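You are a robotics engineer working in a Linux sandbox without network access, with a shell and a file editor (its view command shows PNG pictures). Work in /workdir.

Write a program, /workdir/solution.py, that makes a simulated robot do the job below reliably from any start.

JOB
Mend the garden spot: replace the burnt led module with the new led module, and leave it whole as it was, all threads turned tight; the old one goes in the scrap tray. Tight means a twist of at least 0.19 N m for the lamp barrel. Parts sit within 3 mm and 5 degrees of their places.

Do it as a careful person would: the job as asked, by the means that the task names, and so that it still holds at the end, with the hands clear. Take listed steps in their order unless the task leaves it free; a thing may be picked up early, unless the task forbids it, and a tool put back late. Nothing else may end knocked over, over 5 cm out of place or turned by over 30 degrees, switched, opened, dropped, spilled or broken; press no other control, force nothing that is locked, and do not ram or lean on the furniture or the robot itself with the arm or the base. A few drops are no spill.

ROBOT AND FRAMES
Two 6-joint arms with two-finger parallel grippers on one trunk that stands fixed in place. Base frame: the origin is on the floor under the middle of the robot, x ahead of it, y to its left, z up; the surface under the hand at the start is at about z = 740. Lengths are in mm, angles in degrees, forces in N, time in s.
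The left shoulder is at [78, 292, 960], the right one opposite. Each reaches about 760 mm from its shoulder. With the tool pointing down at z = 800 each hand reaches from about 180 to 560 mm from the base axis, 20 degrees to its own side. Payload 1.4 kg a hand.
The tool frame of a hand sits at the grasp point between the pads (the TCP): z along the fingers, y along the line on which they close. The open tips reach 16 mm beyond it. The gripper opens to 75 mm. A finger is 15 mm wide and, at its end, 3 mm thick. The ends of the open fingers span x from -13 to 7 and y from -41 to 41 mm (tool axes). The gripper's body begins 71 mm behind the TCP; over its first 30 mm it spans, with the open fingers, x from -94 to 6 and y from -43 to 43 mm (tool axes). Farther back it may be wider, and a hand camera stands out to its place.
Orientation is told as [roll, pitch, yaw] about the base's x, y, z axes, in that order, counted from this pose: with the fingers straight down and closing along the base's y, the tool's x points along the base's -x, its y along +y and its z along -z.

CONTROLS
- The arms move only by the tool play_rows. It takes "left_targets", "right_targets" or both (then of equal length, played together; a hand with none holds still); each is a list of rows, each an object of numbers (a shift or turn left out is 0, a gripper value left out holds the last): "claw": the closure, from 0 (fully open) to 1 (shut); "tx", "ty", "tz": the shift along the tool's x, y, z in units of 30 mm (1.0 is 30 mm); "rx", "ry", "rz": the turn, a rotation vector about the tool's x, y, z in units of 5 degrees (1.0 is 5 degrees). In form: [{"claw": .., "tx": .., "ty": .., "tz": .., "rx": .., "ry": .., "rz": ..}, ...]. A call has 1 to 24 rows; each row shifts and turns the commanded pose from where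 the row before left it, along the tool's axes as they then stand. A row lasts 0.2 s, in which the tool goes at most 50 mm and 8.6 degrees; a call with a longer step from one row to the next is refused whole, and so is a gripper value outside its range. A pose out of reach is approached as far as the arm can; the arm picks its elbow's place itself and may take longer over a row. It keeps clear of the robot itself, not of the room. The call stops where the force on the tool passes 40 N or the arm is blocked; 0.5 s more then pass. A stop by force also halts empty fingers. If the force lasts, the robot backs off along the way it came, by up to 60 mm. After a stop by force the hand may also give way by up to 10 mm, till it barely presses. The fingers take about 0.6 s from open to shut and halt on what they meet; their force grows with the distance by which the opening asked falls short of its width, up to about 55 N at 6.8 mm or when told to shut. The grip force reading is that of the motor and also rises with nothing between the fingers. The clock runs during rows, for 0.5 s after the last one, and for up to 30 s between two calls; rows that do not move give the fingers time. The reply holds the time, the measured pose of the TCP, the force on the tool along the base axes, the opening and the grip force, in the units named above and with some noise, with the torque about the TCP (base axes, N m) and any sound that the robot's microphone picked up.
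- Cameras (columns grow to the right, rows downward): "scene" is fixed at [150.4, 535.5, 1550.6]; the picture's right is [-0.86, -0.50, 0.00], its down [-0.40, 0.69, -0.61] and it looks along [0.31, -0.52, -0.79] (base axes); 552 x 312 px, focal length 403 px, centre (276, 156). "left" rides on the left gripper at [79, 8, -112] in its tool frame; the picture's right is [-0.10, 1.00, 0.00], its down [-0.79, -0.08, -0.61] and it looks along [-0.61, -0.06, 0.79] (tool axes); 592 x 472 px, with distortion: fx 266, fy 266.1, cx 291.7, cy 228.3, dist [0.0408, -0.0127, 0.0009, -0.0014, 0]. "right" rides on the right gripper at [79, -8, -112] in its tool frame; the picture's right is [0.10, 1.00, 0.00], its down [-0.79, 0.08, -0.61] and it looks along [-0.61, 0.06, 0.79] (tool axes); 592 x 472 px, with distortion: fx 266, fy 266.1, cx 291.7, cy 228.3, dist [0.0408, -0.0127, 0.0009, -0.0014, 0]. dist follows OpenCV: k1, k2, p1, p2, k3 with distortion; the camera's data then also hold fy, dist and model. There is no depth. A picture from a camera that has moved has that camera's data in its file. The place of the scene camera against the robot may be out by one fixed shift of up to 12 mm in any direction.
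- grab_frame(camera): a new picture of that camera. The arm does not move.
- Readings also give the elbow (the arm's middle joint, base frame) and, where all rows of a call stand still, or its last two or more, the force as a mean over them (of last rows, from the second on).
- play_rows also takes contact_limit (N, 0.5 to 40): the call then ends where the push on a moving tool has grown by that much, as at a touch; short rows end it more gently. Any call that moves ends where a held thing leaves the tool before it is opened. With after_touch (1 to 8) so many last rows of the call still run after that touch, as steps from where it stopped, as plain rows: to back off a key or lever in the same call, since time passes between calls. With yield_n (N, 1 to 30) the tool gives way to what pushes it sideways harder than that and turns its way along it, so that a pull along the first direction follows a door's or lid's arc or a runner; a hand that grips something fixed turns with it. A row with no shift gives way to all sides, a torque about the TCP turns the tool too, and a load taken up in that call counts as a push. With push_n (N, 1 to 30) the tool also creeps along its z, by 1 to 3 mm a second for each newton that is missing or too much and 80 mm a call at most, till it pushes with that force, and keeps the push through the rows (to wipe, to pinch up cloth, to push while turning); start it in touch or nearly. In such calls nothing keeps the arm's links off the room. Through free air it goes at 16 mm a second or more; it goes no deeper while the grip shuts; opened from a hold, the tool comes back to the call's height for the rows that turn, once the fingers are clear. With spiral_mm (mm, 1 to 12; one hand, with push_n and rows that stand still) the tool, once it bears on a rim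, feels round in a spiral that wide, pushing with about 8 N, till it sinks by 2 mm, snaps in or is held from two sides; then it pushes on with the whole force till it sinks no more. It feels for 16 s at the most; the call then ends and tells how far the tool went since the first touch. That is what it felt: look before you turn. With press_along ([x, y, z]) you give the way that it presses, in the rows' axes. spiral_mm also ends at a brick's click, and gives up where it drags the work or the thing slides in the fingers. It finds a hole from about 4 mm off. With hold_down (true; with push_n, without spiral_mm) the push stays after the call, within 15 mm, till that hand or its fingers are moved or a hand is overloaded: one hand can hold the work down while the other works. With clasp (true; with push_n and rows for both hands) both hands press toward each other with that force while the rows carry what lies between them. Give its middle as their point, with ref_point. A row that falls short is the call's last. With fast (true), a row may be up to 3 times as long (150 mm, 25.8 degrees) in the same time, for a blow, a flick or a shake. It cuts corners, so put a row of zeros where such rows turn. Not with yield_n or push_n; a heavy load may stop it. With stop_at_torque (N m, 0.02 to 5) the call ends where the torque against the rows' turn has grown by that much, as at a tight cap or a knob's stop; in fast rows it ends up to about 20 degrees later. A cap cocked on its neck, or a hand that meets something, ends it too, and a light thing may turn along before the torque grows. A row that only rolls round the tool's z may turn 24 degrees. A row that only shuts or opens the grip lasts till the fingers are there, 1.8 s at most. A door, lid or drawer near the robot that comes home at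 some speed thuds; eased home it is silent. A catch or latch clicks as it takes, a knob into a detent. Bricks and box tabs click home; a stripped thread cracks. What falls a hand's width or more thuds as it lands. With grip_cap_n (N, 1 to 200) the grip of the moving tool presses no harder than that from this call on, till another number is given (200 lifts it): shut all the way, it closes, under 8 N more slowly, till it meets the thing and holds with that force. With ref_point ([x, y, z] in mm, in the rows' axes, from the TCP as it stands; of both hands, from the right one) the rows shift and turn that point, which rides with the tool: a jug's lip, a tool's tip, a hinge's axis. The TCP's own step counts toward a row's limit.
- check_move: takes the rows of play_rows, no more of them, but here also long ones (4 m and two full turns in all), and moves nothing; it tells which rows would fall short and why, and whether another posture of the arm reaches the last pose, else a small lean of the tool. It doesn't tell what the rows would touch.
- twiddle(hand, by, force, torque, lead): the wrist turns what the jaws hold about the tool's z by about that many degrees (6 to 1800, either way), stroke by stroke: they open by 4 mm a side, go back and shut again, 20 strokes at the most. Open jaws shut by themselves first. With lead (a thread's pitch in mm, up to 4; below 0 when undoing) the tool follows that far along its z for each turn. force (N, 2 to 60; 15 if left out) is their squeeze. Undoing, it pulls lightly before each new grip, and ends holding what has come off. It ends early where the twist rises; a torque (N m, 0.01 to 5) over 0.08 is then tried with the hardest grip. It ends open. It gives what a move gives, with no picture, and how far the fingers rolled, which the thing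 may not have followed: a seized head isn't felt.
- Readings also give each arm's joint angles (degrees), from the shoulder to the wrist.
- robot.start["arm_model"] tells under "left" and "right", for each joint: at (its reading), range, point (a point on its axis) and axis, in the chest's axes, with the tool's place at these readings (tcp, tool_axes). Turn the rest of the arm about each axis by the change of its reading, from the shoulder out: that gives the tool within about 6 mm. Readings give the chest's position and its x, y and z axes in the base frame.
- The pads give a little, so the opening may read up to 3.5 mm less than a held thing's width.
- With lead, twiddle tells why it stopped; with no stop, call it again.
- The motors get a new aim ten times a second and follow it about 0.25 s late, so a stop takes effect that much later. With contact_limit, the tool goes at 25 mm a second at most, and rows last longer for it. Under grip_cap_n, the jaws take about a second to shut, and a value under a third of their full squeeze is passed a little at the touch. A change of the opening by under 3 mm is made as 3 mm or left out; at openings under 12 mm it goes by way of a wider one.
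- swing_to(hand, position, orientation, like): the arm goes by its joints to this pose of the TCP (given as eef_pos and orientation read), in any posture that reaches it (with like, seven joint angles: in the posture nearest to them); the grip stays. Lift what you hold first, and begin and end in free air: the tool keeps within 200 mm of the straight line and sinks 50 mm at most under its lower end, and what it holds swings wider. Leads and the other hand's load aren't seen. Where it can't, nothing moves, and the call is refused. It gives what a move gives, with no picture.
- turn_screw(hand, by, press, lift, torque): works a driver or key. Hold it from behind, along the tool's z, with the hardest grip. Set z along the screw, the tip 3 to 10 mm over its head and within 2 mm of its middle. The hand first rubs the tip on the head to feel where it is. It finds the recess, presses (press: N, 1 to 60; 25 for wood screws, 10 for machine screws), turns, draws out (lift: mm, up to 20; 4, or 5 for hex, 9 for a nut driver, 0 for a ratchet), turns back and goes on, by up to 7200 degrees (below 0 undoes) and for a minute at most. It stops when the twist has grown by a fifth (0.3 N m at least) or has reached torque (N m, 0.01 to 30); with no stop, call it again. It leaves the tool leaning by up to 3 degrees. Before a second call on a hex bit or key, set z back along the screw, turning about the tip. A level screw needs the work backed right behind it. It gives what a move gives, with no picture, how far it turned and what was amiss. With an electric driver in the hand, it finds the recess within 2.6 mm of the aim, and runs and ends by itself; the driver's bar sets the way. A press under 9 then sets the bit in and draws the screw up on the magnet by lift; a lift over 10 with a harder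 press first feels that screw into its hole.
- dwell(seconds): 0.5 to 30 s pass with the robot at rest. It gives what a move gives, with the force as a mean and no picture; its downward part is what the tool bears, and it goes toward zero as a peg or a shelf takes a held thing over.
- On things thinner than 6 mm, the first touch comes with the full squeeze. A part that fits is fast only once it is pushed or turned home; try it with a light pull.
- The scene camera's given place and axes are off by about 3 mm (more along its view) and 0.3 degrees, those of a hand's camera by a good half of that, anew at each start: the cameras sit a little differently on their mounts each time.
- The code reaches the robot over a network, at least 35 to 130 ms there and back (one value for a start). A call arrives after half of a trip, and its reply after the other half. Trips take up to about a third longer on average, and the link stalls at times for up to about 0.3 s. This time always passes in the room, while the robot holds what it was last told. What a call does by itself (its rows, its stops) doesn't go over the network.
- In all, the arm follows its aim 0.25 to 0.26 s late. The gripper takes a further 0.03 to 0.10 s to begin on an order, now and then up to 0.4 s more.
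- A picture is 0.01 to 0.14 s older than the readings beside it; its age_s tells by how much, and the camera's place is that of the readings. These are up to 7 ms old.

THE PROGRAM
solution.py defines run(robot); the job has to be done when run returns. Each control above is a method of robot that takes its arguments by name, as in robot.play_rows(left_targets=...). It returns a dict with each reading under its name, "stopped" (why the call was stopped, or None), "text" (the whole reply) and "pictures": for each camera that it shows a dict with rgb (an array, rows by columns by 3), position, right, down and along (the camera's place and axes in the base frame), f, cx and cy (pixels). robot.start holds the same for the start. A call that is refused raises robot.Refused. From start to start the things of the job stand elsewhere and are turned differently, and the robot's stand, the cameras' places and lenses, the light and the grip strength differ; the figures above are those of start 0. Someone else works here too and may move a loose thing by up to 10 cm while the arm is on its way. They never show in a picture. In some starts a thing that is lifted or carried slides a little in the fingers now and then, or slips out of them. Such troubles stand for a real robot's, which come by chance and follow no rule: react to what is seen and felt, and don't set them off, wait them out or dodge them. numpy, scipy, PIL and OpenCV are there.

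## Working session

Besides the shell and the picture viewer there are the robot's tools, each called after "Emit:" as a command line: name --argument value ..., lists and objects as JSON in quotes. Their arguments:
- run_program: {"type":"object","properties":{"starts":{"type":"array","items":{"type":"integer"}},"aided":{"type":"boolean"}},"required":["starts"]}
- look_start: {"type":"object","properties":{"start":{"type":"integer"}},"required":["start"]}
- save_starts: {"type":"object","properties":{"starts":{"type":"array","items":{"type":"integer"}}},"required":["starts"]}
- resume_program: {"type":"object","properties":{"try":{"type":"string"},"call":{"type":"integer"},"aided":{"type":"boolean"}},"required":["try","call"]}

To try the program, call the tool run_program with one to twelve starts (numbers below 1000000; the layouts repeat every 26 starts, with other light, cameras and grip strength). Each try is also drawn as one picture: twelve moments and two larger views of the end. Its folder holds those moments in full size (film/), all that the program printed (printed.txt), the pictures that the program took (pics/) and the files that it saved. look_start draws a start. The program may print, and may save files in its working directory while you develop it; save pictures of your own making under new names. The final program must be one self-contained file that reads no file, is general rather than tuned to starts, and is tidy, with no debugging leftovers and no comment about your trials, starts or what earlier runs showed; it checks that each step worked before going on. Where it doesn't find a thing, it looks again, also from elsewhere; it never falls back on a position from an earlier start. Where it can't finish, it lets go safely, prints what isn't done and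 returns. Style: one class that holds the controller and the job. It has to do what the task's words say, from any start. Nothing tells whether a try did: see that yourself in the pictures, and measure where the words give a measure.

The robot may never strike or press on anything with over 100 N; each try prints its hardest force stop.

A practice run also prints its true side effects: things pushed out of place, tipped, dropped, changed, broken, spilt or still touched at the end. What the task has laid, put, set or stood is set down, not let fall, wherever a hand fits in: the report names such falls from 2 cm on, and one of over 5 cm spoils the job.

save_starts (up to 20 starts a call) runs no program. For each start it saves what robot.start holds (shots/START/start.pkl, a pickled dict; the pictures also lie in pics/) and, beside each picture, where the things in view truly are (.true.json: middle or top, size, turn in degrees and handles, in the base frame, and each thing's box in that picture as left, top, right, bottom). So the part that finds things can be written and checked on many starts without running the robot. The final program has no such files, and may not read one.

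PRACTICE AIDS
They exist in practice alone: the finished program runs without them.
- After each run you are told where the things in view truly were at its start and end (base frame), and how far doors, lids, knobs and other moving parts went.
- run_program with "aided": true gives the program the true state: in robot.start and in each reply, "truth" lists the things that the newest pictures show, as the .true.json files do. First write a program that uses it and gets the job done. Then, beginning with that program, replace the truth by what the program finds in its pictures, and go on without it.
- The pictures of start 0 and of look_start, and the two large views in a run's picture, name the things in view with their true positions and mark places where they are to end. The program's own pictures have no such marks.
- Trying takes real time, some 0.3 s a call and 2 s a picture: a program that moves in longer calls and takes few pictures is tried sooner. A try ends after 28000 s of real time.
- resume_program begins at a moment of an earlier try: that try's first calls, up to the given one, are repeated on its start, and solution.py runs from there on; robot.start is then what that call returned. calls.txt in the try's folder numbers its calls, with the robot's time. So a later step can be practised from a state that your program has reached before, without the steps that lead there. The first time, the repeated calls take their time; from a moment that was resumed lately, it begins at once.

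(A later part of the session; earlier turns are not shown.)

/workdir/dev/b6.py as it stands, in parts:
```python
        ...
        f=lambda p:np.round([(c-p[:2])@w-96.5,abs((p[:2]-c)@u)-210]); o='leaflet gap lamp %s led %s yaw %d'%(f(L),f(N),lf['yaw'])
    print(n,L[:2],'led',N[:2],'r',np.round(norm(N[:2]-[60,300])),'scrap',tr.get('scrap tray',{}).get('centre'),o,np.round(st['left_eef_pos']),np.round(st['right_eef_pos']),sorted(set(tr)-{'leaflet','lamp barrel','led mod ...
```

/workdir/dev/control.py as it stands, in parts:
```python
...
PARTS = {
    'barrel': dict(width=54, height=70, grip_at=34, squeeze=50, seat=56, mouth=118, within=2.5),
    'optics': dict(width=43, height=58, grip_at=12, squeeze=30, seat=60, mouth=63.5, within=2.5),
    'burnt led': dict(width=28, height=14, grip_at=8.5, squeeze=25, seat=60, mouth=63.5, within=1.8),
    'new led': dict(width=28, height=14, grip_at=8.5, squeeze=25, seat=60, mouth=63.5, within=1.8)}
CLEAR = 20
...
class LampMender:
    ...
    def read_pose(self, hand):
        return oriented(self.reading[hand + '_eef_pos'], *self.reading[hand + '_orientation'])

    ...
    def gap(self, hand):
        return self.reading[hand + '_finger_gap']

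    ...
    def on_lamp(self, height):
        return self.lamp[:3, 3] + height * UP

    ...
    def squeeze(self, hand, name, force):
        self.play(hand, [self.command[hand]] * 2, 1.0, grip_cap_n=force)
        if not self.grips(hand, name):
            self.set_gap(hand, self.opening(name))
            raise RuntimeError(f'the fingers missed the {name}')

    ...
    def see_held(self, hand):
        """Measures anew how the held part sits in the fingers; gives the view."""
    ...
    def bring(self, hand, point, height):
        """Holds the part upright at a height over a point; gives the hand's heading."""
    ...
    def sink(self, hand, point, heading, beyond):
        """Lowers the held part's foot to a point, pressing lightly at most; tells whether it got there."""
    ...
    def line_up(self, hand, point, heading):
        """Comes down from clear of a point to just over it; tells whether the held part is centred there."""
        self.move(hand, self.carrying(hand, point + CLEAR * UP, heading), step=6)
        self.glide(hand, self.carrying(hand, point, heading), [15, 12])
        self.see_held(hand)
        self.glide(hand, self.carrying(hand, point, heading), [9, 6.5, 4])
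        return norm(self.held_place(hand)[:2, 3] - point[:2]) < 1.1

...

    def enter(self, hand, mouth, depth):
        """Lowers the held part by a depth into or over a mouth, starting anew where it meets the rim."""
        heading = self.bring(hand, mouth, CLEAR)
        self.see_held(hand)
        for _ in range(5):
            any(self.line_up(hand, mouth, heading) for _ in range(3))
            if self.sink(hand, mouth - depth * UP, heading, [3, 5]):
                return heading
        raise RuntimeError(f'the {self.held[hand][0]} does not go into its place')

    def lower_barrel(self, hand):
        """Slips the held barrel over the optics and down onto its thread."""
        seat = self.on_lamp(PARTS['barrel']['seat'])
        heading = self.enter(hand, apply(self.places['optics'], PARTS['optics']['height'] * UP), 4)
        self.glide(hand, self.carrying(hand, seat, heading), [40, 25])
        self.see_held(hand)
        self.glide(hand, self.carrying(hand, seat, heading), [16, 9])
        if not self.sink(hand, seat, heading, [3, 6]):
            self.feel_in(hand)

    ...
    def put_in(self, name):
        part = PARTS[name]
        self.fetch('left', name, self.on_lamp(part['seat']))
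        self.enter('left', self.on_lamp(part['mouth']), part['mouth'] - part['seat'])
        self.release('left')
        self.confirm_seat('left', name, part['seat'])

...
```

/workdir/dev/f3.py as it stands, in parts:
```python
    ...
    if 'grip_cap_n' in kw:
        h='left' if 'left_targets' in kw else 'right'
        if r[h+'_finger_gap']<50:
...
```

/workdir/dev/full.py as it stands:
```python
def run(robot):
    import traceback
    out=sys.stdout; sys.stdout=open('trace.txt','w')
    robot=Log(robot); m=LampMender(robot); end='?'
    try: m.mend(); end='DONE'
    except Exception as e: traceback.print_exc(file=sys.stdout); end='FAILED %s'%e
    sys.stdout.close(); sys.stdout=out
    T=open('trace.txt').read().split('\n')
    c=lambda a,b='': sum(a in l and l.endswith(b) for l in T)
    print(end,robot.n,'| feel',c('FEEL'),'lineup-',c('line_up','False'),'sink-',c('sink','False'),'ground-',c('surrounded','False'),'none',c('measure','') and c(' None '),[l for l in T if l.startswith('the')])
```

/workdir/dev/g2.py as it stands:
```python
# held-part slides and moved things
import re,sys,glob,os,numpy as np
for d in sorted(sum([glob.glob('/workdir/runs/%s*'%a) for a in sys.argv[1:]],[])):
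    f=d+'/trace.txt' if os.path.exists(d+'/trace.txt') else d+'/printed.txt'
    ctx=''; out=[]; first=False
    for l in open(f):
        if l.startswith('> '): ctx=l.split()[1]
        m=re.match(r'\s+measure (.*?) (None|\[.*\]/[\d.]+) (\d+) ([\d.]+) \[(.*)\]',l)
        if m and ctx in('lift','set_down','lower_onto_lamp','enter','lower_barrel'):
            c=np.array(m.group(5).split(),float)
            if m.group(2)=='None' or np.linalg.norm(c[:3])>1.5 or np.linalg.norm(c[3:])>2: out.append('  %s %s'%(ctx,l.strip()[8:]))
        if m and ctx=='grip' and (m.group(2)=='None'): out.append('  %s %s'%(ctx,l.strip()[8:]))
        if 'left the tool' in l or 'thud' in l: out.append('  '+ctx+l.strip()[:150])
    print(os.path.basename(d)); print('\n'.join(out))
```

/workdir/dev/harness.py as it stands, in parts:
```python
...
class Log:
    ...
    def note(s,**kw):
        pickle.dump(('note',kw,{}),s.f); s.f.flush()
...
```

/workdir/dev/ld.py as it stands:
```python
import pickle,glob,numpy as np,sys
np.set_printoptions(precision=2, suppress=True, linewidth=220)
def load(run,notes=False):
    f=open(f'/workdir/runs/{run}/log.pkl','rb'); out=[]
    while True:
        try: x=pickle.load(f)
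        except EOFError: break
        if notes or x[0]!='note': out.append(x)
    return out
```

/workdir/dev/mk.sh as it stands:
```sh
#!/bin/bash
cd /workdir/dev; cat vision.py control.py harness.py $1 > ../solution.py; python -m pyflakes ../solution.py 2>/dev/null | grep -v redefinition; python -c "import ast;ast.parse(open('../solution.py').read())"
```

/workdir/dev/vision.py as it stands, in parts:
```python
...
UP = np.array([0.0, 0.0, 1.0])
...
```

```bash
cd /workdir/dev; python - <<'EOF'
from ld import *
for d in sorted(glob.glob('/workdir/runs/028_*')):
    run=d.split('/')[-1]; last=None; note=None
    L=load(run,True); n=-1
    for name,kw,r in L:
        if name=='note': note=kw; continue
        n+=1
        if 'grip_cap_n' in kw and kw['grip_cap_n']==25:
            h='left' if 'left_targets' in kw else 'right'
            t=note['tool']; low=min((t@[x,0,16,1])[2] for x in(-5.6,6))-740
            print(run,n,h,'lean %.0f low %.1f'%(np.degrees(np.arccos(-t[2,2])),low),'move',np.subtract(r[h+'_eef_pos'],last[h+'_eef_pos']),'gap',r[h+'_finger_gap'])
        if 'left_eef_pos' in r: last=r
EOF
```

```text
028_start10 169 right lean 25 low 66.7 move [ 0.2 -0.3 -1.5] gap 32.3
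028_start10 187 right lean 25 low 67.7 move [-0.7  0.8 -0.6] gap 27.0
028_start10 228 left lean 0 low 9.1 move [0.6 0.4 0.1] gap 26.6
028_start13 174 right lean 25 low 67.4 move [0.7 1.  1.2] gap 26.9
028_start13 224 left lean 0 low 10.6 move [0.1 0.2 0.3] gap 26.6
028_start14 169 right lean 1 low 68.4 move [-0.4  0.6 -0.7] gap 27.0
028_start14 210 left lean 0 low 12.7 move [ 1.6 -0.4  0. ] gap 26.6
028_start15 162 right lean 0 low 68.1 move [-0.2 -0.1 -0.1] gap 26.7
028_start15 203 left lean 0 low 5.5 move [ 1.  -1.6  0.2] gap 26.6
028_start16 166 right lean 25 low 66.8 move [ 1.3 -0.9 -0.9] gap 26.7
028_start16 207 left lean 0 low 11.5 move [-1.3  0.3 -2.5] gap 27.0
028_start3 166 right lean 25 low 67.4 move [0.6 0.3 0.5] gap 26.6
028_start3 207 left lean 0 low 13.5 move [ 1.6  0.9 -1.5] gap 26.9
028_start5 180 right lean 15 low 67.6 move [ 0.  -0.4 -0.8] gap 26.5
028_start5 221 left lean 0 low 10.5 move [-0.3  0.6 -0.3] gap 26.5
028_start8 166 right lean 25 low 67.2 move [ 1.6  1.3 -0.7] gap 27.0
028_start8 207 left lean 0 low 12.4 move [-0.4  0.  -0.6] gap 26.6
```

```bash
cd /workdir/dev; python - <<'EOF'
s=open('control.py').read()
def rep(a,b,n=1):
    global s
    assert s.count(a)==n,(s.count(a),a)
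    s=s.replace(a,b)
rep("grip_at=8.5","grip_at=9.3",2)
rep('''    def enter(self, hand, mouth, depth):
        """Lowers the held part by a depth into or over a mouth, starting anew where it meets the rim."""
        heading = self.bring(hand, mouth, CLEAR)
        self.see_held(hand)
        for _ in range(5):
            any(self.line_up(hand, mouth, heading) for _ in range(3))
            if self.sink(hand, mouth - depth * UP, heading, [3, 5]):
                return heading
        raise RuntimeError(f'the {self.held[hand][0]} does not go into its place')
''','''    def enter(self, hand, mouth):
        """Lowers the held part just past the rim that takes it, starting anew where it lands on the rim."""
        name, _ = self.held[hand]
        part = PARTS[name]
        heading = self.bring(hand, self.on_lamp(part['seat']), part['mouth'] - part['seat'] + CLEAR)
        self.see_held(hand)
        for _ in range(5):
            for _ in range(3):
                if self.line_up(hand, mouth, heading):
                    break
            if self.sink(hand, mouth - 4 * UP, heading, [3, 5]):
                return heading
        raise RuntimeError(f'the {name} does not go into its place')
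''')
rep("mouth=63.5","mouth=64",3)
rep("PARTS['optics']['height'] * UP), 4)","PARTS['optics']['height'] * UP))")
rep("self.enter('left', self.on_lamp(part['mouth']), part['mouth'] - part['seat'])","self.enter('left', self.on_lamp(part['mouth']))")
open('control.py','w').write(s)
EOF
./mk.sh full.py
```

```text
(no output)
```

Emit:
run_program --starts '[19,20,21,22,23,25,29,40,43,44,52,58]' --aided true

```text
start 19: the program ran to its end; ended at 629 s after 393 calls; force stops 0; side effects: none; picture: runs/029_start19/film.png
truly, at the start (base frame, mm): led module middle [426.0, 290.0, 751.0], turned -96.0 degrees; honeycomb louvre middle [460.0, 93.0, 852.0], turned -90.0 degrees; lamp barrel middle [460.0, 93.0, 827.0], turned -90.0 degrees; scrap tray top [443.0, -121.0, 744.0], turned -94.0 degrees; spares tray middle [426.0, 290.0, 747.0], turned -96.0 degrees; scrap tray middle [443.0, -121.0, 754.0], turned -94.0 degrees
truly, at the end (base frame, mm): daylight lens middle [460.0, 93.0, 842.0], turned -89.0 degrees; honeycomb louvre middle [460.0, 93.0, 852.0], turned -89.0 degrees; lamp barrel middle [460.0, 93.0, 827.0], turned -54.0 degrees; burnt led module middle [445.0, -123.0, 751.0], turned -109.0 degrees; scrap tray top [443.0, -121.0, 744.0], turned -94.0 degrees; spares tray middle [426.0, 290.0, 747.0], turned -96.0 degrees; scrap tray middle [443.0, -121.0, 754.0], turned -94.0 degrees
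DONE 393 | feel 0 lineup- 1 sink- 0 ground- 0 none 4 []

start 20: the program ran to its end; ended at 614 s after 386 calls; force stops 0; side effects: none; picture: runs/029_start20/film.png
truly, at the start (base frame, mm): led module middle [329.0, 256.0, 751.0], turned -84.0 degrees; daylight lens middle [360.0, -7.0, 842.0], turned -90.0 degrees; honeycomb louvre middle [360.0, -7.0, 852.0], turned -90.0 degrees; lamp barrel middle [360.0, -7.0, 827.0], turned -90.0 degrees; scrap tray top [317.0, -238.0, 744.0], turned -103.0 degrees; spares tray middle [329.0, 256.0, 747.0], turned -84.0 degrees; scrap tray middle [317.0, -238.0, 754.0], turned -103.0 degrees; leaflet middle [604.0, -54.0, 873.0], turned -89.0 degrees
truly, at the end (base frame, mm): daylight lens middle [361.0, -7.0, 842.0], turned -90.0 degrees; honeycomb louvre middle [361.0, -6.0, 852.0], turned -90.0 degrees; lamp barrel middle [360.0, -7.0, 827.0], turned -23.0 degrees; burnt led module middle [316.0, -241.0, 751.0], turned -120.0 degrees; scrap tray top [317.0, -238.0, 744.0], turned -103.0 degrees; scrap tray middle [317.0, -238.0, 754.0], turned -103.0 degrees; spares tray middle [329.0, 256.0, 747.0], turned -84.0 degrees
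DONE 386 | feel 0 lineup- 0 sink- 1 ground- 0 none 1 []

start 21: the program ran to its end; ended at 638 s after 399 calls; force stops 0; side effects: none; picture: runs/029_start21/film.png
truly, at the start (base frame, mm): led module middle [422.0, 355.0, 751.0], turned -123.0 degrees; honeycomb louvre middle [460.0, 93.0, 852.0], turned -90.0 degrees; lamp barrel middle [460.0, 93.0, 827.0], turned -90.0 degrees; scrap tray top [459.0, -191.0, 744.0], turned -87.0 degrees; scrap tray middle [459.0, -191.0, 754.0], turned -87.0 degrees; spares tray middle [422.0, 355.0, 747.0], turned -123.0 degrees; leaflet middle [700.0, 180.0, 873.0], turned -87.0 degrees
truly, at the end (base frame, mm): daylight lens middle [461.0, 92.0, 842.0], turned -95.0 degrees; honeycomb louvre middle [461.0, 93.0, 852.0], turned -94.0 degrees; lamp barrel middle [460.0, 93.0, 827.0], turned -137.0 degrees; burnt led module middle [461.0, -192.0, 751.0], turned -121.0 degrees; scrap tray top [459.0, -191.0, 744.0], turned -87.0 degrees; spares tray middle [422.0, 355.0, 747.0], turned -123.0 degrees; scrap tray middle [459.0, -191.0, 754.0], turned -87.0 degrees
DONE 399 | feel 0 lineup- 0 sink- 0 ground- 0 none 1 ['the fingers missed the burnt led']

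start 22: the program ran to its end; ended at 612 s after 399 calls; force stops 0; side effects: none; picture: runs/029_start22/film.png
truly, at the start (base frame, mm): led module middle [317.0, 331.0, 751.0], turned -108.0 degrees; daylight lens middle [360.0, 43.0, 842.0], turned -90.0 degrees; honeycomb louvre middle [360.0, 43.0, 852.0], turned -90.0 degrees; lamp barrel middle [360.0, 43.0, 827.0], turned -90.0 degrees; scrap tray top [327.0, -254.0, 744.0], turned -112.0 degrees; spares tray middle [317.0, 331.0, 747.0], turned -108.0 degrees; scrap tray middle [327.0, -254.0, 754.0], turned -112.0 degrees; leaflet middle [607.0, 132.0, 873.0], turned -92.0 degrees
truly, at the end (base frame, mm): daylight lens middle [360.0, 44.0, 842.0], turned -89.0 degrees; honeycomb louvre middle [360.0, 44.0, 852.0], turned -89.0 degrees; lamp barrel middle [360.0, 43.0, 827.0], turned -49.0 degrees; burnt led module middle [331.0, -257.0, 751.0], turned -132.0 degrees; scrap tray top [327.0, -254.0, 744.0], turned -112.0 degrees; spares tray middle [317.0, 331.0, 747.0], turned -108.0 degrees; scrap tray middle [327.0, -254.0, 754.0], turned -112.0 degrees; leaflet middle [607.0, 132.0, 873.0], turned -92.0 degrees
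DONE 399 | feel 0 lineup- 2 sink- 0 ground- 0 none 1 []

start 23: the program ran to its end; ended at 600 s after 383 calls; force stops 0; side effects: none; picture: runs/029_start23/film.png
truly, at the start (base frame, mm): led module middle [421.0, 216.0, 751.0], turned -77.0 degrees; honeycomb louvre middle [460.0, -7.0, 852.0], turned -90.0 degrees; lamp barrel middle [460.0, -7.0, 827.0], turned -90.0 degrees; scrap tray top [520.0, -318.0, 744.0], turned -121.0 degrees; spares tray middle [421.0, 216.0, 747.0], turned -77.0 degrees; scrap tray middle [520.0, -318.0, 754.0], turned -121.0 degrees
truly, at the end (base frame, mm): daylight lens middle [460.0, -6.0, 842.0], turned -88.0 degrees; honeycomb louvre middle [460.0, -6.0, 852.0], turned -88.0 degrees; lamp barrel middle [460.0, -7.0, 827.0], turned -50.0 degrees; burnt led module middle [525.0, -319.0, 751.0], turned -130.0 degrees; scrap tray top [520.0, -318.0, 744.0], turned -121.0 degrees; spares tray middle [421.0, 216.0, 747.0], turned -77.0 degrees; scrap tray middle [520.0, -318.0, 754.0], turned -121.0 degrees
DONE 383 | feel 0 lineup- 0 sink- 0 ground- 0 none 1 []

start 25: the program ran to its end; ended at 610 s after 385 calls; force stops 0; side effects: none; picture: runs/029_start25/film.png
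truly, at the start (base frame, mm): led module middle [499.0, 301.0, 751.0], turned -101.0 degrees; honeycomb louvre middle [410.0, -7.0, 852.0], turned -90.0 degrees; lamp barrel middle [410.0, -7.0, 827.0], turned -90.0 degrees; scrap tray top [438.0, -341.0, 744.0], turned -66.0 degrees; scrap tray middle [438.0, -341.0, 754.0], turned -66.0 degrees; leaflet middle [652.0, -6.0, 873.0], turned -88.0 degrees; spares tray middle [499.0, 301.0, 747.0], turned -101.0 degrees
truly, at the end (base frame, mm): daylight lens middle [410.0, -7.0, 842.0], turned -89.0 degrees; honeycomb louvre middle [410.0, -6.0, 852.0], turned -89.0 degrees; lamp barrel middle [410.0, -7.0, 827.0], turned -62.0 degrees; burnt led module middle [442.0, -342.0, 751.0], turned -137.0 degrees; scrap tray top [438.0, -341.0, 744.0], turned -66.0 degrees; scrap tray middle [438.0, -341.0, 754.0], turned -66.0 degrees; spares tray middle [499.0, 301.0, 747.0], turned -101.0 degrees
DONE 385 | feel 0 lineup- 0 sink- 0 ground- 0 none 1 []

start 29: the program ran to its end; ended at 615 s after 395 calls; force stops 0; side effects: none; picture: runs/029_start29/film.png
truly, at the start (base frame, mm): led module middle [443.0, 356.0, 751.0], turned -121.0 degrees; honeycomb louvre middle [410.0, 93.0, 852.0], turned -90.0 degrees; lamp barrel middle [410.0, 93.0, 827.0], turned -90.0 degrees; scrap tray top [380.0, -136.0, 744.0], turned -79.0 degrees; scrap tray middle [380.0, -136.0, 754.0], turned -79.0 degrees; spares tray middle [443.0, 356.0, 747.0], turned -121.0 degrees; leaflet middle [655.0, 68.0, 873.0], turned -93.0 degrees
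truly, at the end (base frame, mm): daylight lens middle [409.0, 93.0, 842.0], turned -89.0 degrees; honeycomb louvre middle [409.0, 93.0, 852.0], turned -89.0 degrees; lamp barrel middle [410.0, 93.0, 827.0], turned -53.0 degrees; burnt led module middle [381.0, -140.0, 751.0], turned -111.0 degrees; scrap tray top [380.0, -136.0, 744.0], turned -79.0 degrees; spares tray middle [443.0, 356.0, 747.0], turned -121.0 degrees; scrap tray middle [380.0, -136.0, 754.0], turned -79.0 degrees
DONE 395 | feel 0 lineup- 0 sink- 0 ground- 0 none 7 []

start 40: the program ran to its end; ended at 609 s after 385 calls; force stops 0; side effects: none; picture: runs/029_start40/film.png
truly, at the start (base frame, mm): led module middle [469.0, 263.0, 751.0], turned -67.0 degrees; daylight lens middle [360.0, -7.0, 842.0], turned -90.0 degrees; honeycomb louvre middle [360.0, -7.0, 852.0], turned -90.0 degrees; lamp barrel middle [360.0, -7.0, 827.0], turned -90.0 degrees; scrap tray top [310.0, -295.0, 744.0], turned -100.0 degrees; scrap tray middle [310.0, -295.0, 754.0], turned -100.0 degrees; leaflet middle [593.0, -108.0, 873.0], turned -90.0 degrees; spares tray middle [469.0, 263.0, 747.0], turned -67.0 degrees
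truly, at the end (base frame, mm): daylight lens middle [361.0, -8.0, 842.0], turned -92.0 degrees; honeycomb louvre middle [360.0, -8.0, 852.0], turned -93.0 degrees; lamp barrel middle [360.0, -7.0, 827.0], turned -76.0 degrees; burnt led module middle [314.0, -298.0, 751.0], turned -132.0 degrees; scrap tray top [310.0, -295.0, 744.0], turned -100.0 degrees; scrap tray middle [310.0, -295.0, 754.0], turned -100.0 degrees; spares tray middle [469.0, 263.0, 747.0], turned -67.0 degrees; leaflet middle [593.0, -108.0, 873.0], turned -90.0 degrees
DONE 385 | feel 0 lineup- 0 sink- 0 ground- 0 none 1 []

start 43: the program ran to its end; ended at 677 s after 436 calls; force stops 0; side effects: none; picture: runs/029_start43/film.png
truly, at the start (base frame, mm): led module middle [488.0, 329.0, 751.0], turned -110.0 degrees; daylight lens middle [510.0, 43.0, 842.0], turned -90.0 degrees; honeycomb louvre middle [510.0, 43.0, 852.0], turned -90.0 degrees; lamp barrel middle [510.0, 43.0, 827.0], turned -90.0 degrees; scrap tray top [519.0, -259.0, 744.0], turned -58.0 degrees; spares tray middle [488.0, 329.0, 747.0], turned -110.0 degrees; scrap tray middle [519.0, -259.0, 754.0], turned -58.0 degrees
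truly, at the end (base frame, mm): daylight lens middle [510.0, 44.0, 842.0], turned -88.0 degrees; honeycomb louvre middle [510.0, 44.0, 852.0], turned -87.0 degrees; lamp barrel middle [510.0, 43.0, 827.0], turned -53.0 degrees; burnt led module middle [522.0, -260.0, 751.0], turned -123.0 degrees; scrap tray top [519.0, -259.0, 744.0], turned -58.0 degrees; spares tray middle [488.0, 329.0, 747.0], turned -110.0 degrees; scrap tray middle [519.0, -259.0, 754.0], turned -58.0 degrees
DONE 436 | feel 0 lineup- 2 sink- 0 ground- 0 none 1 []

start 44: the program ran to its end; ended at 632 s after 399 calls; force stops 0; side effects: none; picture: runs/029_start44/film.png
truly, at the start (base frame, mm): led module middle [376.0, 218.0, 751.0], turned -84.0 degrees; honeycomb louvre middle [410.0, -57.0, 852.0], turned -90.0 degrees; lamp barrel middle [410.0, -57.0, 827.0], turned -90.0 degrees; scrap tray top [356.0, -374.0, 744.0], turned -96.0 degrees; spares tray middle [376.0, 218.0, 747.0], turned -84.0 degrees; scrap tray middle [356.0, -374.0, 754.0], turned -96.0 degrees; leaflet middle [651.0, 19.0, 873.0], turned -87.0 degrees
truly, at the end (base frame, mm): daylight lens middle [409.0, -57.0, 842.0], turned -90.0 degrees; honeycomb louvre middle [409.0, -57.0, 852.0], turned -89.0 degrees; lamp barrel middle [410.0, -57.0, 827.0], turned -90.0 degrees; burnt led module middle [358.0, -377.0, 751.0], turned -141.0 degrees; scrap tray top [356.0, -374.0, 744.0], turned -96.0 degrees; scrap tray middle [356.0, -374.0, 754.0], turned -96.0 degrees; spares tray middle [376.0, 218.0, 747.0], turned -84.0 degrees
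DONE 399 | feel 0 lineup- 0 sink- 0 ground- 0 none 1 []

start 52: the program ran to its end; ended at 644 s after 422 calls; force stops 0; side effects: none; picture: runs/029_start52/film.png
truly, at the start (base frame, mm): led module middle [516.0, 367.0, 751.0], turned -92.0 degrees; honeycomb louvre middle [510.0, 93.0, 852.0], turned -90.0 degrees; lamp barrel middle [510.0, 93.0, 827.0], turned -90.0 degrees; scrap tray top [457.0, -204.0, 744.0], turned -96.0 degrees; scrap tray middle [457.0, -204.0, 754.0], turned -96.0 degrees; spares tray middle [516.0, 367.0, 747.0], turned -92.0 degrees
truly, at the end (base frame, mm): daylight lens middle [510.0, 93.0, 842.0], turned -91.0 degrees; honeycomb louvre middle [510.0, 93.0, 852.0], turned -91.0 degrees; lamp barrel middle [510.0, 93.0, 827.0], turned -39.0 degrees; burnt led module middle [459.0, -205.0, 751.0], turned -118.0 degrees; scrap tray top [457.0, -204.0, 744.0], turned -96.0 degrees; scrap tray middle [457.0, -204.0, 754.0], turned -96.0 degrees; spares tray middle [516.0, 367.0, 747.0], turned -92.0 degrees
DONE 422 | feel 0 lineup- 2 sink- 0 ground- 0 none 5 []

start 58: the program ran to its end; ended at 653 s after 400 calls; force stops 0; side effects: none; picture: runs/029_start58/film.png
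truly, at the start (base frame, mm): led module middle [340.0, 171.0, 751.0], turned -54.0 degrees; daylight lens middle [360.0, -7.0, 842.0], turned -90.0 degrees; honeycomb louvre middle [360.0, -7.0, 852.0], turned -90.0 degrees; lamp barrel middle [360.0, -7.0, 827.0], turned -90.0 degrees; scrap tray top [331.0, -324.0, 744.0], turned -122.0 degrees; spares tray middle [340.0, 171.0, 747.0], turned -54.0 degrees; scrap tray middle [331.0, -324.0, 754.0], turned -122.0 degrees; leaflet middle [604.0, -27.0, 873.0], turned -93.0 degrees
truly, at the end (base frame, mm): daylight lens middle [361.0, -7.0, 842.0], turned -92.0 degrees; honeycomb louvre middle [361.0, -7.0, 852.0], turned -93.0 degrees; lamp barrel middle [360.0, -7.0, 827.0], turned -90.0 degrees; burnt led module middle [334.0, -327.0, 751.0], turned -141.0 degrees; scrap tray top [330.0, -324.0, 744.0], turned -122.0 degrees; scrap tray middle [330.0, -324.0, 754.0], turned -122.0 degrees; spares tray middle [340.0, 170.0, 747.0], turned -54.0 degrees
DONE 400 | feel 0 lineup- 0 sink- 0 ground- 0 none 1 []
```

```bash
cd /workdir/dev; python g2.py 029 | grep -v "lift optics\|lift burnt\|^$" | cut -c1-130; grep -B5 -A1 "^the fingers missed" ../runs/029_start21/trace.txt | cut -c1-170;  grep -B8 -A4 "sink.*False" ../runs/029_start20/trace.txt | cut -c1-170; grep -h "None" ../runs/029_start{19,52}/trace.txt | cut -c1-100; grep -h "twist_home" ../runs/02[89]_*/trace.txt | cut -c1-150
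```

```text
029_start19
  lift barrel None 50 0.3 [-1.3 -1.2  0.8 -0.9  0.4 -0. ]
  lift barrel None 81 0.56 [-12.5  -6.2 -15.9  -6.4  13.6  -0.1]
  set_down barrel None 47 0.28 [-0.4 -1.5 -1.7 -0.6 -0.2  0. ]
  set_down barrel [-93.8  63.4  19.8]/0.9 137 0.9 [ -8.1 -12.2 -17.6 -13.1   9.2  -0.1]
029_start20
029_start21
029_start22
  set_down burnt led [ -42.7 -301.8   42.8]/0.3 55 0.65 [-0.8 -0.1  1.3  0.3  0.1 -0. ]
029_start23
  set_down burnt led [  56.9 -318.9   44.9]/0.2 54 0.7 [-1.3  0.   0.9  0.1  0.  -0. ]
029_start25
  set_down burnt led [  14.6 -337.1   42.8]/0.7 71 0.81 [-1.1  0.2  1.3  0.3  0.7 -0. ]
029_start29
  lift new led [ 46.1 263.2  25.3]/0.8 56 0.97 [ 2.4  0.3  0.4  0.1 -0.2 -0. ]
029_start40
029_start43
  lift barrel [ -1.2   0.5 140.1]/0.4 142 0.83 [ 0.5 -0.4  1.4 -0.   0.1 -0. ]
  enter new led [ 2.7 -1.3 60.6]/2.6 57 0.97 [ 1.3 -1.  -1.4  1.5  2.5 -0. ]
029_start44
  enter new led [ 1.3 -2.  59.9]/2.0 37 0.82 [ 0.9 -1.3 -1.5  1.3  1.8 -0. ]
029_start52
  set_down burnt led None 19 0.38 [-2.1 -0.7 -1.7  0.  -0.2  0. ]
  set_down burnt led None 30 0.41 [-3.6 -0.3 -3.3  0.   0.1  0. ]
  set_down burnt led None 22 0.45 [-0.2 -0.   0.3  0.  -0.3  0. ]
  set_down burnt led None 25 0.47 [-2.9 -0.3 -3.3 -1.7 10.3  0. ]
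029_start58
   look #161 right 338 0.89  at [  4.2  -5.8 107.9]/25.9 surprise [ 2.1 -1.8  1.5  0.2 -0.3 -0.3] F [-3.9, -3.4, -0.6] gap 50.0
   glide [16 11] [-1.4 -2.3 -0.5 -0.4  0.4 -0.2]
   look #165 right 356 0.87  at [-3.6 -3.5 96.3]/24.6 surprise [ 0.6  1.5  0.7  0.1 -0.1  0. ] F [-3.1, -2.4, 0.0] gap 50.0
   glide [7 3 0] [ 0.  -0.4 -0.9 -0.   0.1  0.2]
   look #170 right 378 0.88  at [-3.2 -1.9 84.2]/24.9 surprise [-0.4  1.2 -0.  -0.  -0.   0.2] F [-0.6, -0.2, 0.9] gap 50.0
the fingers missed the burnt led
> let_go () t=292 #172
   surrounded_by ({},red,[ 325.06 -237.76  744.  ],26.00) -> True
      truth burnt[317, -241, 770] t1 y-120|
      truth burnt[316, -241, 760] t1 y-120|
   glide [20 10] [ 0.1  0.9  0.5 -0.1  0.1 -0.1]
      truth burnt[316, -241, 751] t1 y-120|
      #182 play_rows [] stopped in row 6 (right hand): the force on the tool changed by as much as was asked; the 
   look #184 right 99 0.86  at [ -46.7 -231.9   30. ]/1.5 surprise [ 0.1 -0.7  2.  -0.4  0.9 -0.2] F [-0.5, -0.3, 2.5] gap 26.9
   measure burnt led [ -48.4 -232.4    8.9]/1.3 68 0.78 [-0.3  0.   0.5  0.3  0.1 -0. ]
   sink (right,[ 325.06 -237.76  744.  ],13.20,(5)) -> False
> release (right) t=310 #184
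      truth burnt[316, -241, 751] t0 y-120|
   set_down (right,[ 325.06 -237.76  744.  ],red) -> True
> find_tray (right,[ 325.06 -237.76  744.  ]) t=313 #186
   measure new led None 4 0.08 [-4.   1.8 -0.  -0.  -0.  -0. ]
   measure barrel None 50 0.3 [-1.3 -1.2  0.8 -0.9  0.4 -0. ]
   measure barrel None 81 0.56 [-12.5  -6.2 -15.9  -6.4  13.6  -0.1]
   measure barrel None 47 0.28 [-0.4 -1.5 -1.7 -0.6 -0.2  0. ]
   measure new led None 4 0.09 [-6.   4.2 -0.1 -0.  -0.  -0. ]
   measure burnt led None 19 0.38 [-2.1 -0.7 -1.7  0.  -0.2  0. ]
   measure burnt led None 30 0.41 [-3.6 -0.3 -3.3  0.   0.1  0. ]
   measure burnt led None 22 0.45 [-0.2 -0.   0.3  0.  -0.3  0. ]
   measure burnt led None 25 0.47 [-2.9 -0.3 -3.3 -1.7 10.3  0. ]
    twist_home True 16 t=621 [ -1.4  -1.9 101.2]/0.4 yaw -21.4 F [-4.2, 0.8, -0.1] T [-0.09, -0.03, 0.61] 52.8 25.6
    twist_home True 14 t=618 [ -0.6  -2.2 102.8]/0.0 yaw -14.5 F [4.5, -1.3, 2.0] T [0.06, 0.12, 0.52] 52.8 26.8
    twist_home True 14 t=584 [ -1.1  -1.2 102.3]/0.1 yaw -31.2 F [-1.8, 0.7, 0.7] T [-0.07, -0.05, 0.56] 52.8 28.5
    twist_home True 12 t=587 [  1.1  -1.5 104.1]/0.4 yaw -18.5 F [2.0, -0.8, 3.6] T [-0.05, -0.05, 0.51] 53.6 28.4
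    twist_home True 13 t=637 [ -2.3  -0.4 101.2]/0.2 yaw -18.8 F [-0.3, 3.4, 0.4] T [-0.26, 0.11, 0.72] 52.7 28.3
    twist_home True 9 t=626 [ -0.4  -2.2 102.1]/0.2 yaw -12.1 F [0.9, 0.5, 1.9] T [0.07, 0.08, 0.54] 52.8 28.8
    twist_home True 18 t=621 [  1.1  -2.3 105.1]/0.1 yaw -22.3 F [3.2, 0.2, 2.9] T [-0.02, 0.1, 0.67] 52.8 29.2
    twist_home True 12 t=605 [  1.2  -2.3 103.6]/0.3 yaw -27.3 F [-1.9, 1.3, -0.6] T [0.1, -0.07, 0.55] 53.4 29.4
    twist_home True 13 t=630 [ -1.3  -1.  102.1]/0.4 yaw -15.3 F [0.2, 1.4, -0.3] T [-0.02, 0.01, 0.71] 52.8 27.1
    twist_home True 12 t=604 [ -2.3  -1.  101.9]/0.3 yaw -25.2 F [1.5, -1.5, 0.8] T [0.03, 0.04, 0.58] 53.5 31.0
    twist_home True 12 t=592 [ -2.9   0.9 101.2]/9.8 yaw -21.7 F [3.1, -3.4, 3.8] T [0.05, -0.01, 0.52] 53.2 27.0
    twist_home True 15 t=601 [  0.9  -3.1 104.3]/0.8 yaw -30.1 F [-1.3, 2.2, 1.0] T [0.05, 0.01, 0.57] 52.7 29.6
    twist_home True 17 t=607 [  1.9  -1.1 103.7]/0.5 yaw -21.7 F [-1.1, 0.0, -0.1] T [0.05, 0.01, 0.61] 52.6 25.2
    twist_home True 10 t=601 [  0.5  -0.5 102.5]/0.3 yaw -26.4 F [-2.3, 3.7, 0.3] T [-0.26, 0.05, 0.71] 53.4 30.7
    twist_home True 16 t=668 [ -0.6   1.  102.1]/20.4 yaw -19.9 F [2.7, -2.5, 4.7] T [0.09, 0.05, 0.63] 52.8 28.8
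    twist_home True 13 t=623 [ -0.3  -0.8 101.2]/10.2 yaw -33.5 F [-3.1, 3.4, -0.2] T [-0.1, -0.03, 0.58] 52.4 27.2
    twist_home True 12 t=635 [ -2.5  -2.  101.9]/10.1 yaw -8.7 F [0.9, -0.7, 0.5] T [0.14, 0.12, 0.58] 52.8 28.0
    twist_home True 14 t=644 [  0.8  -2.  101.2]/0.2 yaw -36.5 F [-2.8, 3.8, -2.2] T [-0.18, -0.01, 0.58] 52.7 29.4
```

```bash
cd /workdir/runs; awk '/^> lift/{f=1} /^> take_off \(optics/{f=0; exit} f' 029_start19/trace.txt | cut -c1-200; cd ../dev; python - <<'EOF'
from ld import *
L=load('029_start19')
for n in range(108,128):
    name,kw,r=L[n]
    if name!='grab_frame': print(n,name,len(kw.get('left_targets',[])),r['clock'],r['left_finger_gap'],r['left_grasp_force'],[ (t['centre'],t['tilt']) for t in r.get('truth',[]) if 'barrel' in t['name']])
EOF
```

```text
> lift (left) t=198 #100
      truth barrel[460, 92, 837] t0 y-51|
      truth louvre[461, 92, 852] t0 y-90| barrel[461, 92, 851] t0 y-54| lens[461, 92, 842] t0 y-90|
      truth louvre[460, 92, 852] t0 y-90| barrel[459, 92, 870] t0 y-54| lens[460, 92, 842] t0 y-90|
      truth louvre[461, 91, 852] t0 y-90| barrel[459, 91, 900] t1 y-54|
   glide [37. 59. 82.] [ 0.8  0.2  3.8 -0.2 -0.6  0.1]
   look #106 left 264 0.95  at [  0.7  -0.  190.2]/0.8 surprise [-1.4 -1.2 -0.7  0.1 -0.1 -0. ] F [-3.6, 2.1, -1.7] gap 52.5
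   measure barrel None 50 0.3 [-1.3 -1.2  0.8 -0.9  0.4 -0. ]
   measure barrel None 81 0.56 [-12.5  -6.2 -15.9  -6.4  13.6  -0.1]
   parking_spot (left,barrel) -> [368. 148. 740.]
> set_down (left,[368. 148. 740.],green) t=206 #106
      truth barrel[363, 154, 796] t1 y-23|
      truth barrel[364, 153, 795] t1 y-23|
   look #109 left 258 0.84  at [-93.2  66.3  85.2]/0.4 surprise [ 1.6  0.1  0.7 -0.7 -0.2 -0.1] F [-0.5, -0.5, -1.1] gap 52.5
   measure barrel None 47 0.28 [-0.4 -1.5 -1.7 -0.6 -0.2  0. ]
   measure barrel [-93.8  63.4  19.8]/0.9 137 0.9 [ -8.1 -12.2 -17.6 -13.1   9.2  -0.1]
   surrounded_by ({},green,[368. 148. 740.],39.00) -> True
      truth barrel[363, 154, 795] t0 y-22|
      truth barrel[362, 154, 788] t0 y-22|
   glide [20 10] [-0.3 -0.5  2.8 -0.2  0.2 -0. ]
      truth barrel[361, 154, 775] t0 y-22|
   look #114 left 205 0.81  at [-95.6  66.2  65.3]/0.8 surprise [ 0.4 -0.2  0.8  0.1  0.   0.4] F [0.2, 1.4, 6.8] gap 52.5
   measure barrel [-97.6  64.1  -0.2]/0.7 111 0.73 [-0.2  0.2 -0.1 -0.   0.2 -0. ]
   sink (left,[368. 148. 740.],53.71,(5)) -> True
> release (left) t=218 #114
   set_down (left,[368. 148. 740.],green) -> True
SAVED c116.pkl at 116
108 dwell 0 211.7 52.5 53.7 [([364.0, 153.0, 795.0], 1)]
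110 play_rows 2 213.6 52.5 54.1 [([363.0, 154.0, 795.0], 0)]
111 play_rows 4 215.0 52.5 53.9 [([362.0, 154.0, 788.0], 0)]
112 play_rows 5 216.6 52.5 53.1 [([361.0, 154.0, 775.0], 0)]
113 dwell 0 217.8 52.5 53.6 [([361.0, 154.0, 775.0], 0)]
115 play_rows 1 219.2 75.1 0.1 [([361.0, 154.0, 775.0], 0)]
116 play_rows 7 221.3 75.1 0.1 [([361.0, 154.0, 775.0], 0)]
117 play_rows 1 222.1 65.0 0.1 [([361.0, 154.0, 775.0], 0)]
118 play_rows 19 226.5 65.0 0.1 [([361.0, 154.0, 775.0], 0)]
119 dwell 0 227.7 65.0 0.1 [([361.0, 154.0, 775.0], 0)]
121 play_rows 11 230.9 65.0 0.1 [([361.0, 154.0, 775.0], 0)]
122 play_rows 3 232.1 65.0 0.1 [([361.0, 154.0, 775.0], 0)]
123 dwell 0 233.3 65.0 0.0 [([361.0, 154.0, 775.0], 0)]
125 play_rows 2 234.7 65.0 0.0 [([361.0, 154.0, 775.0], 0)]
126 play_rows 2 235.7 65.0 0.1 [([361.0, 154.0, 775.0], 0)]
127 play_rows 2 236.7 65.0 0.1 [([361.0, 154.0, 775.0], 0)]
```

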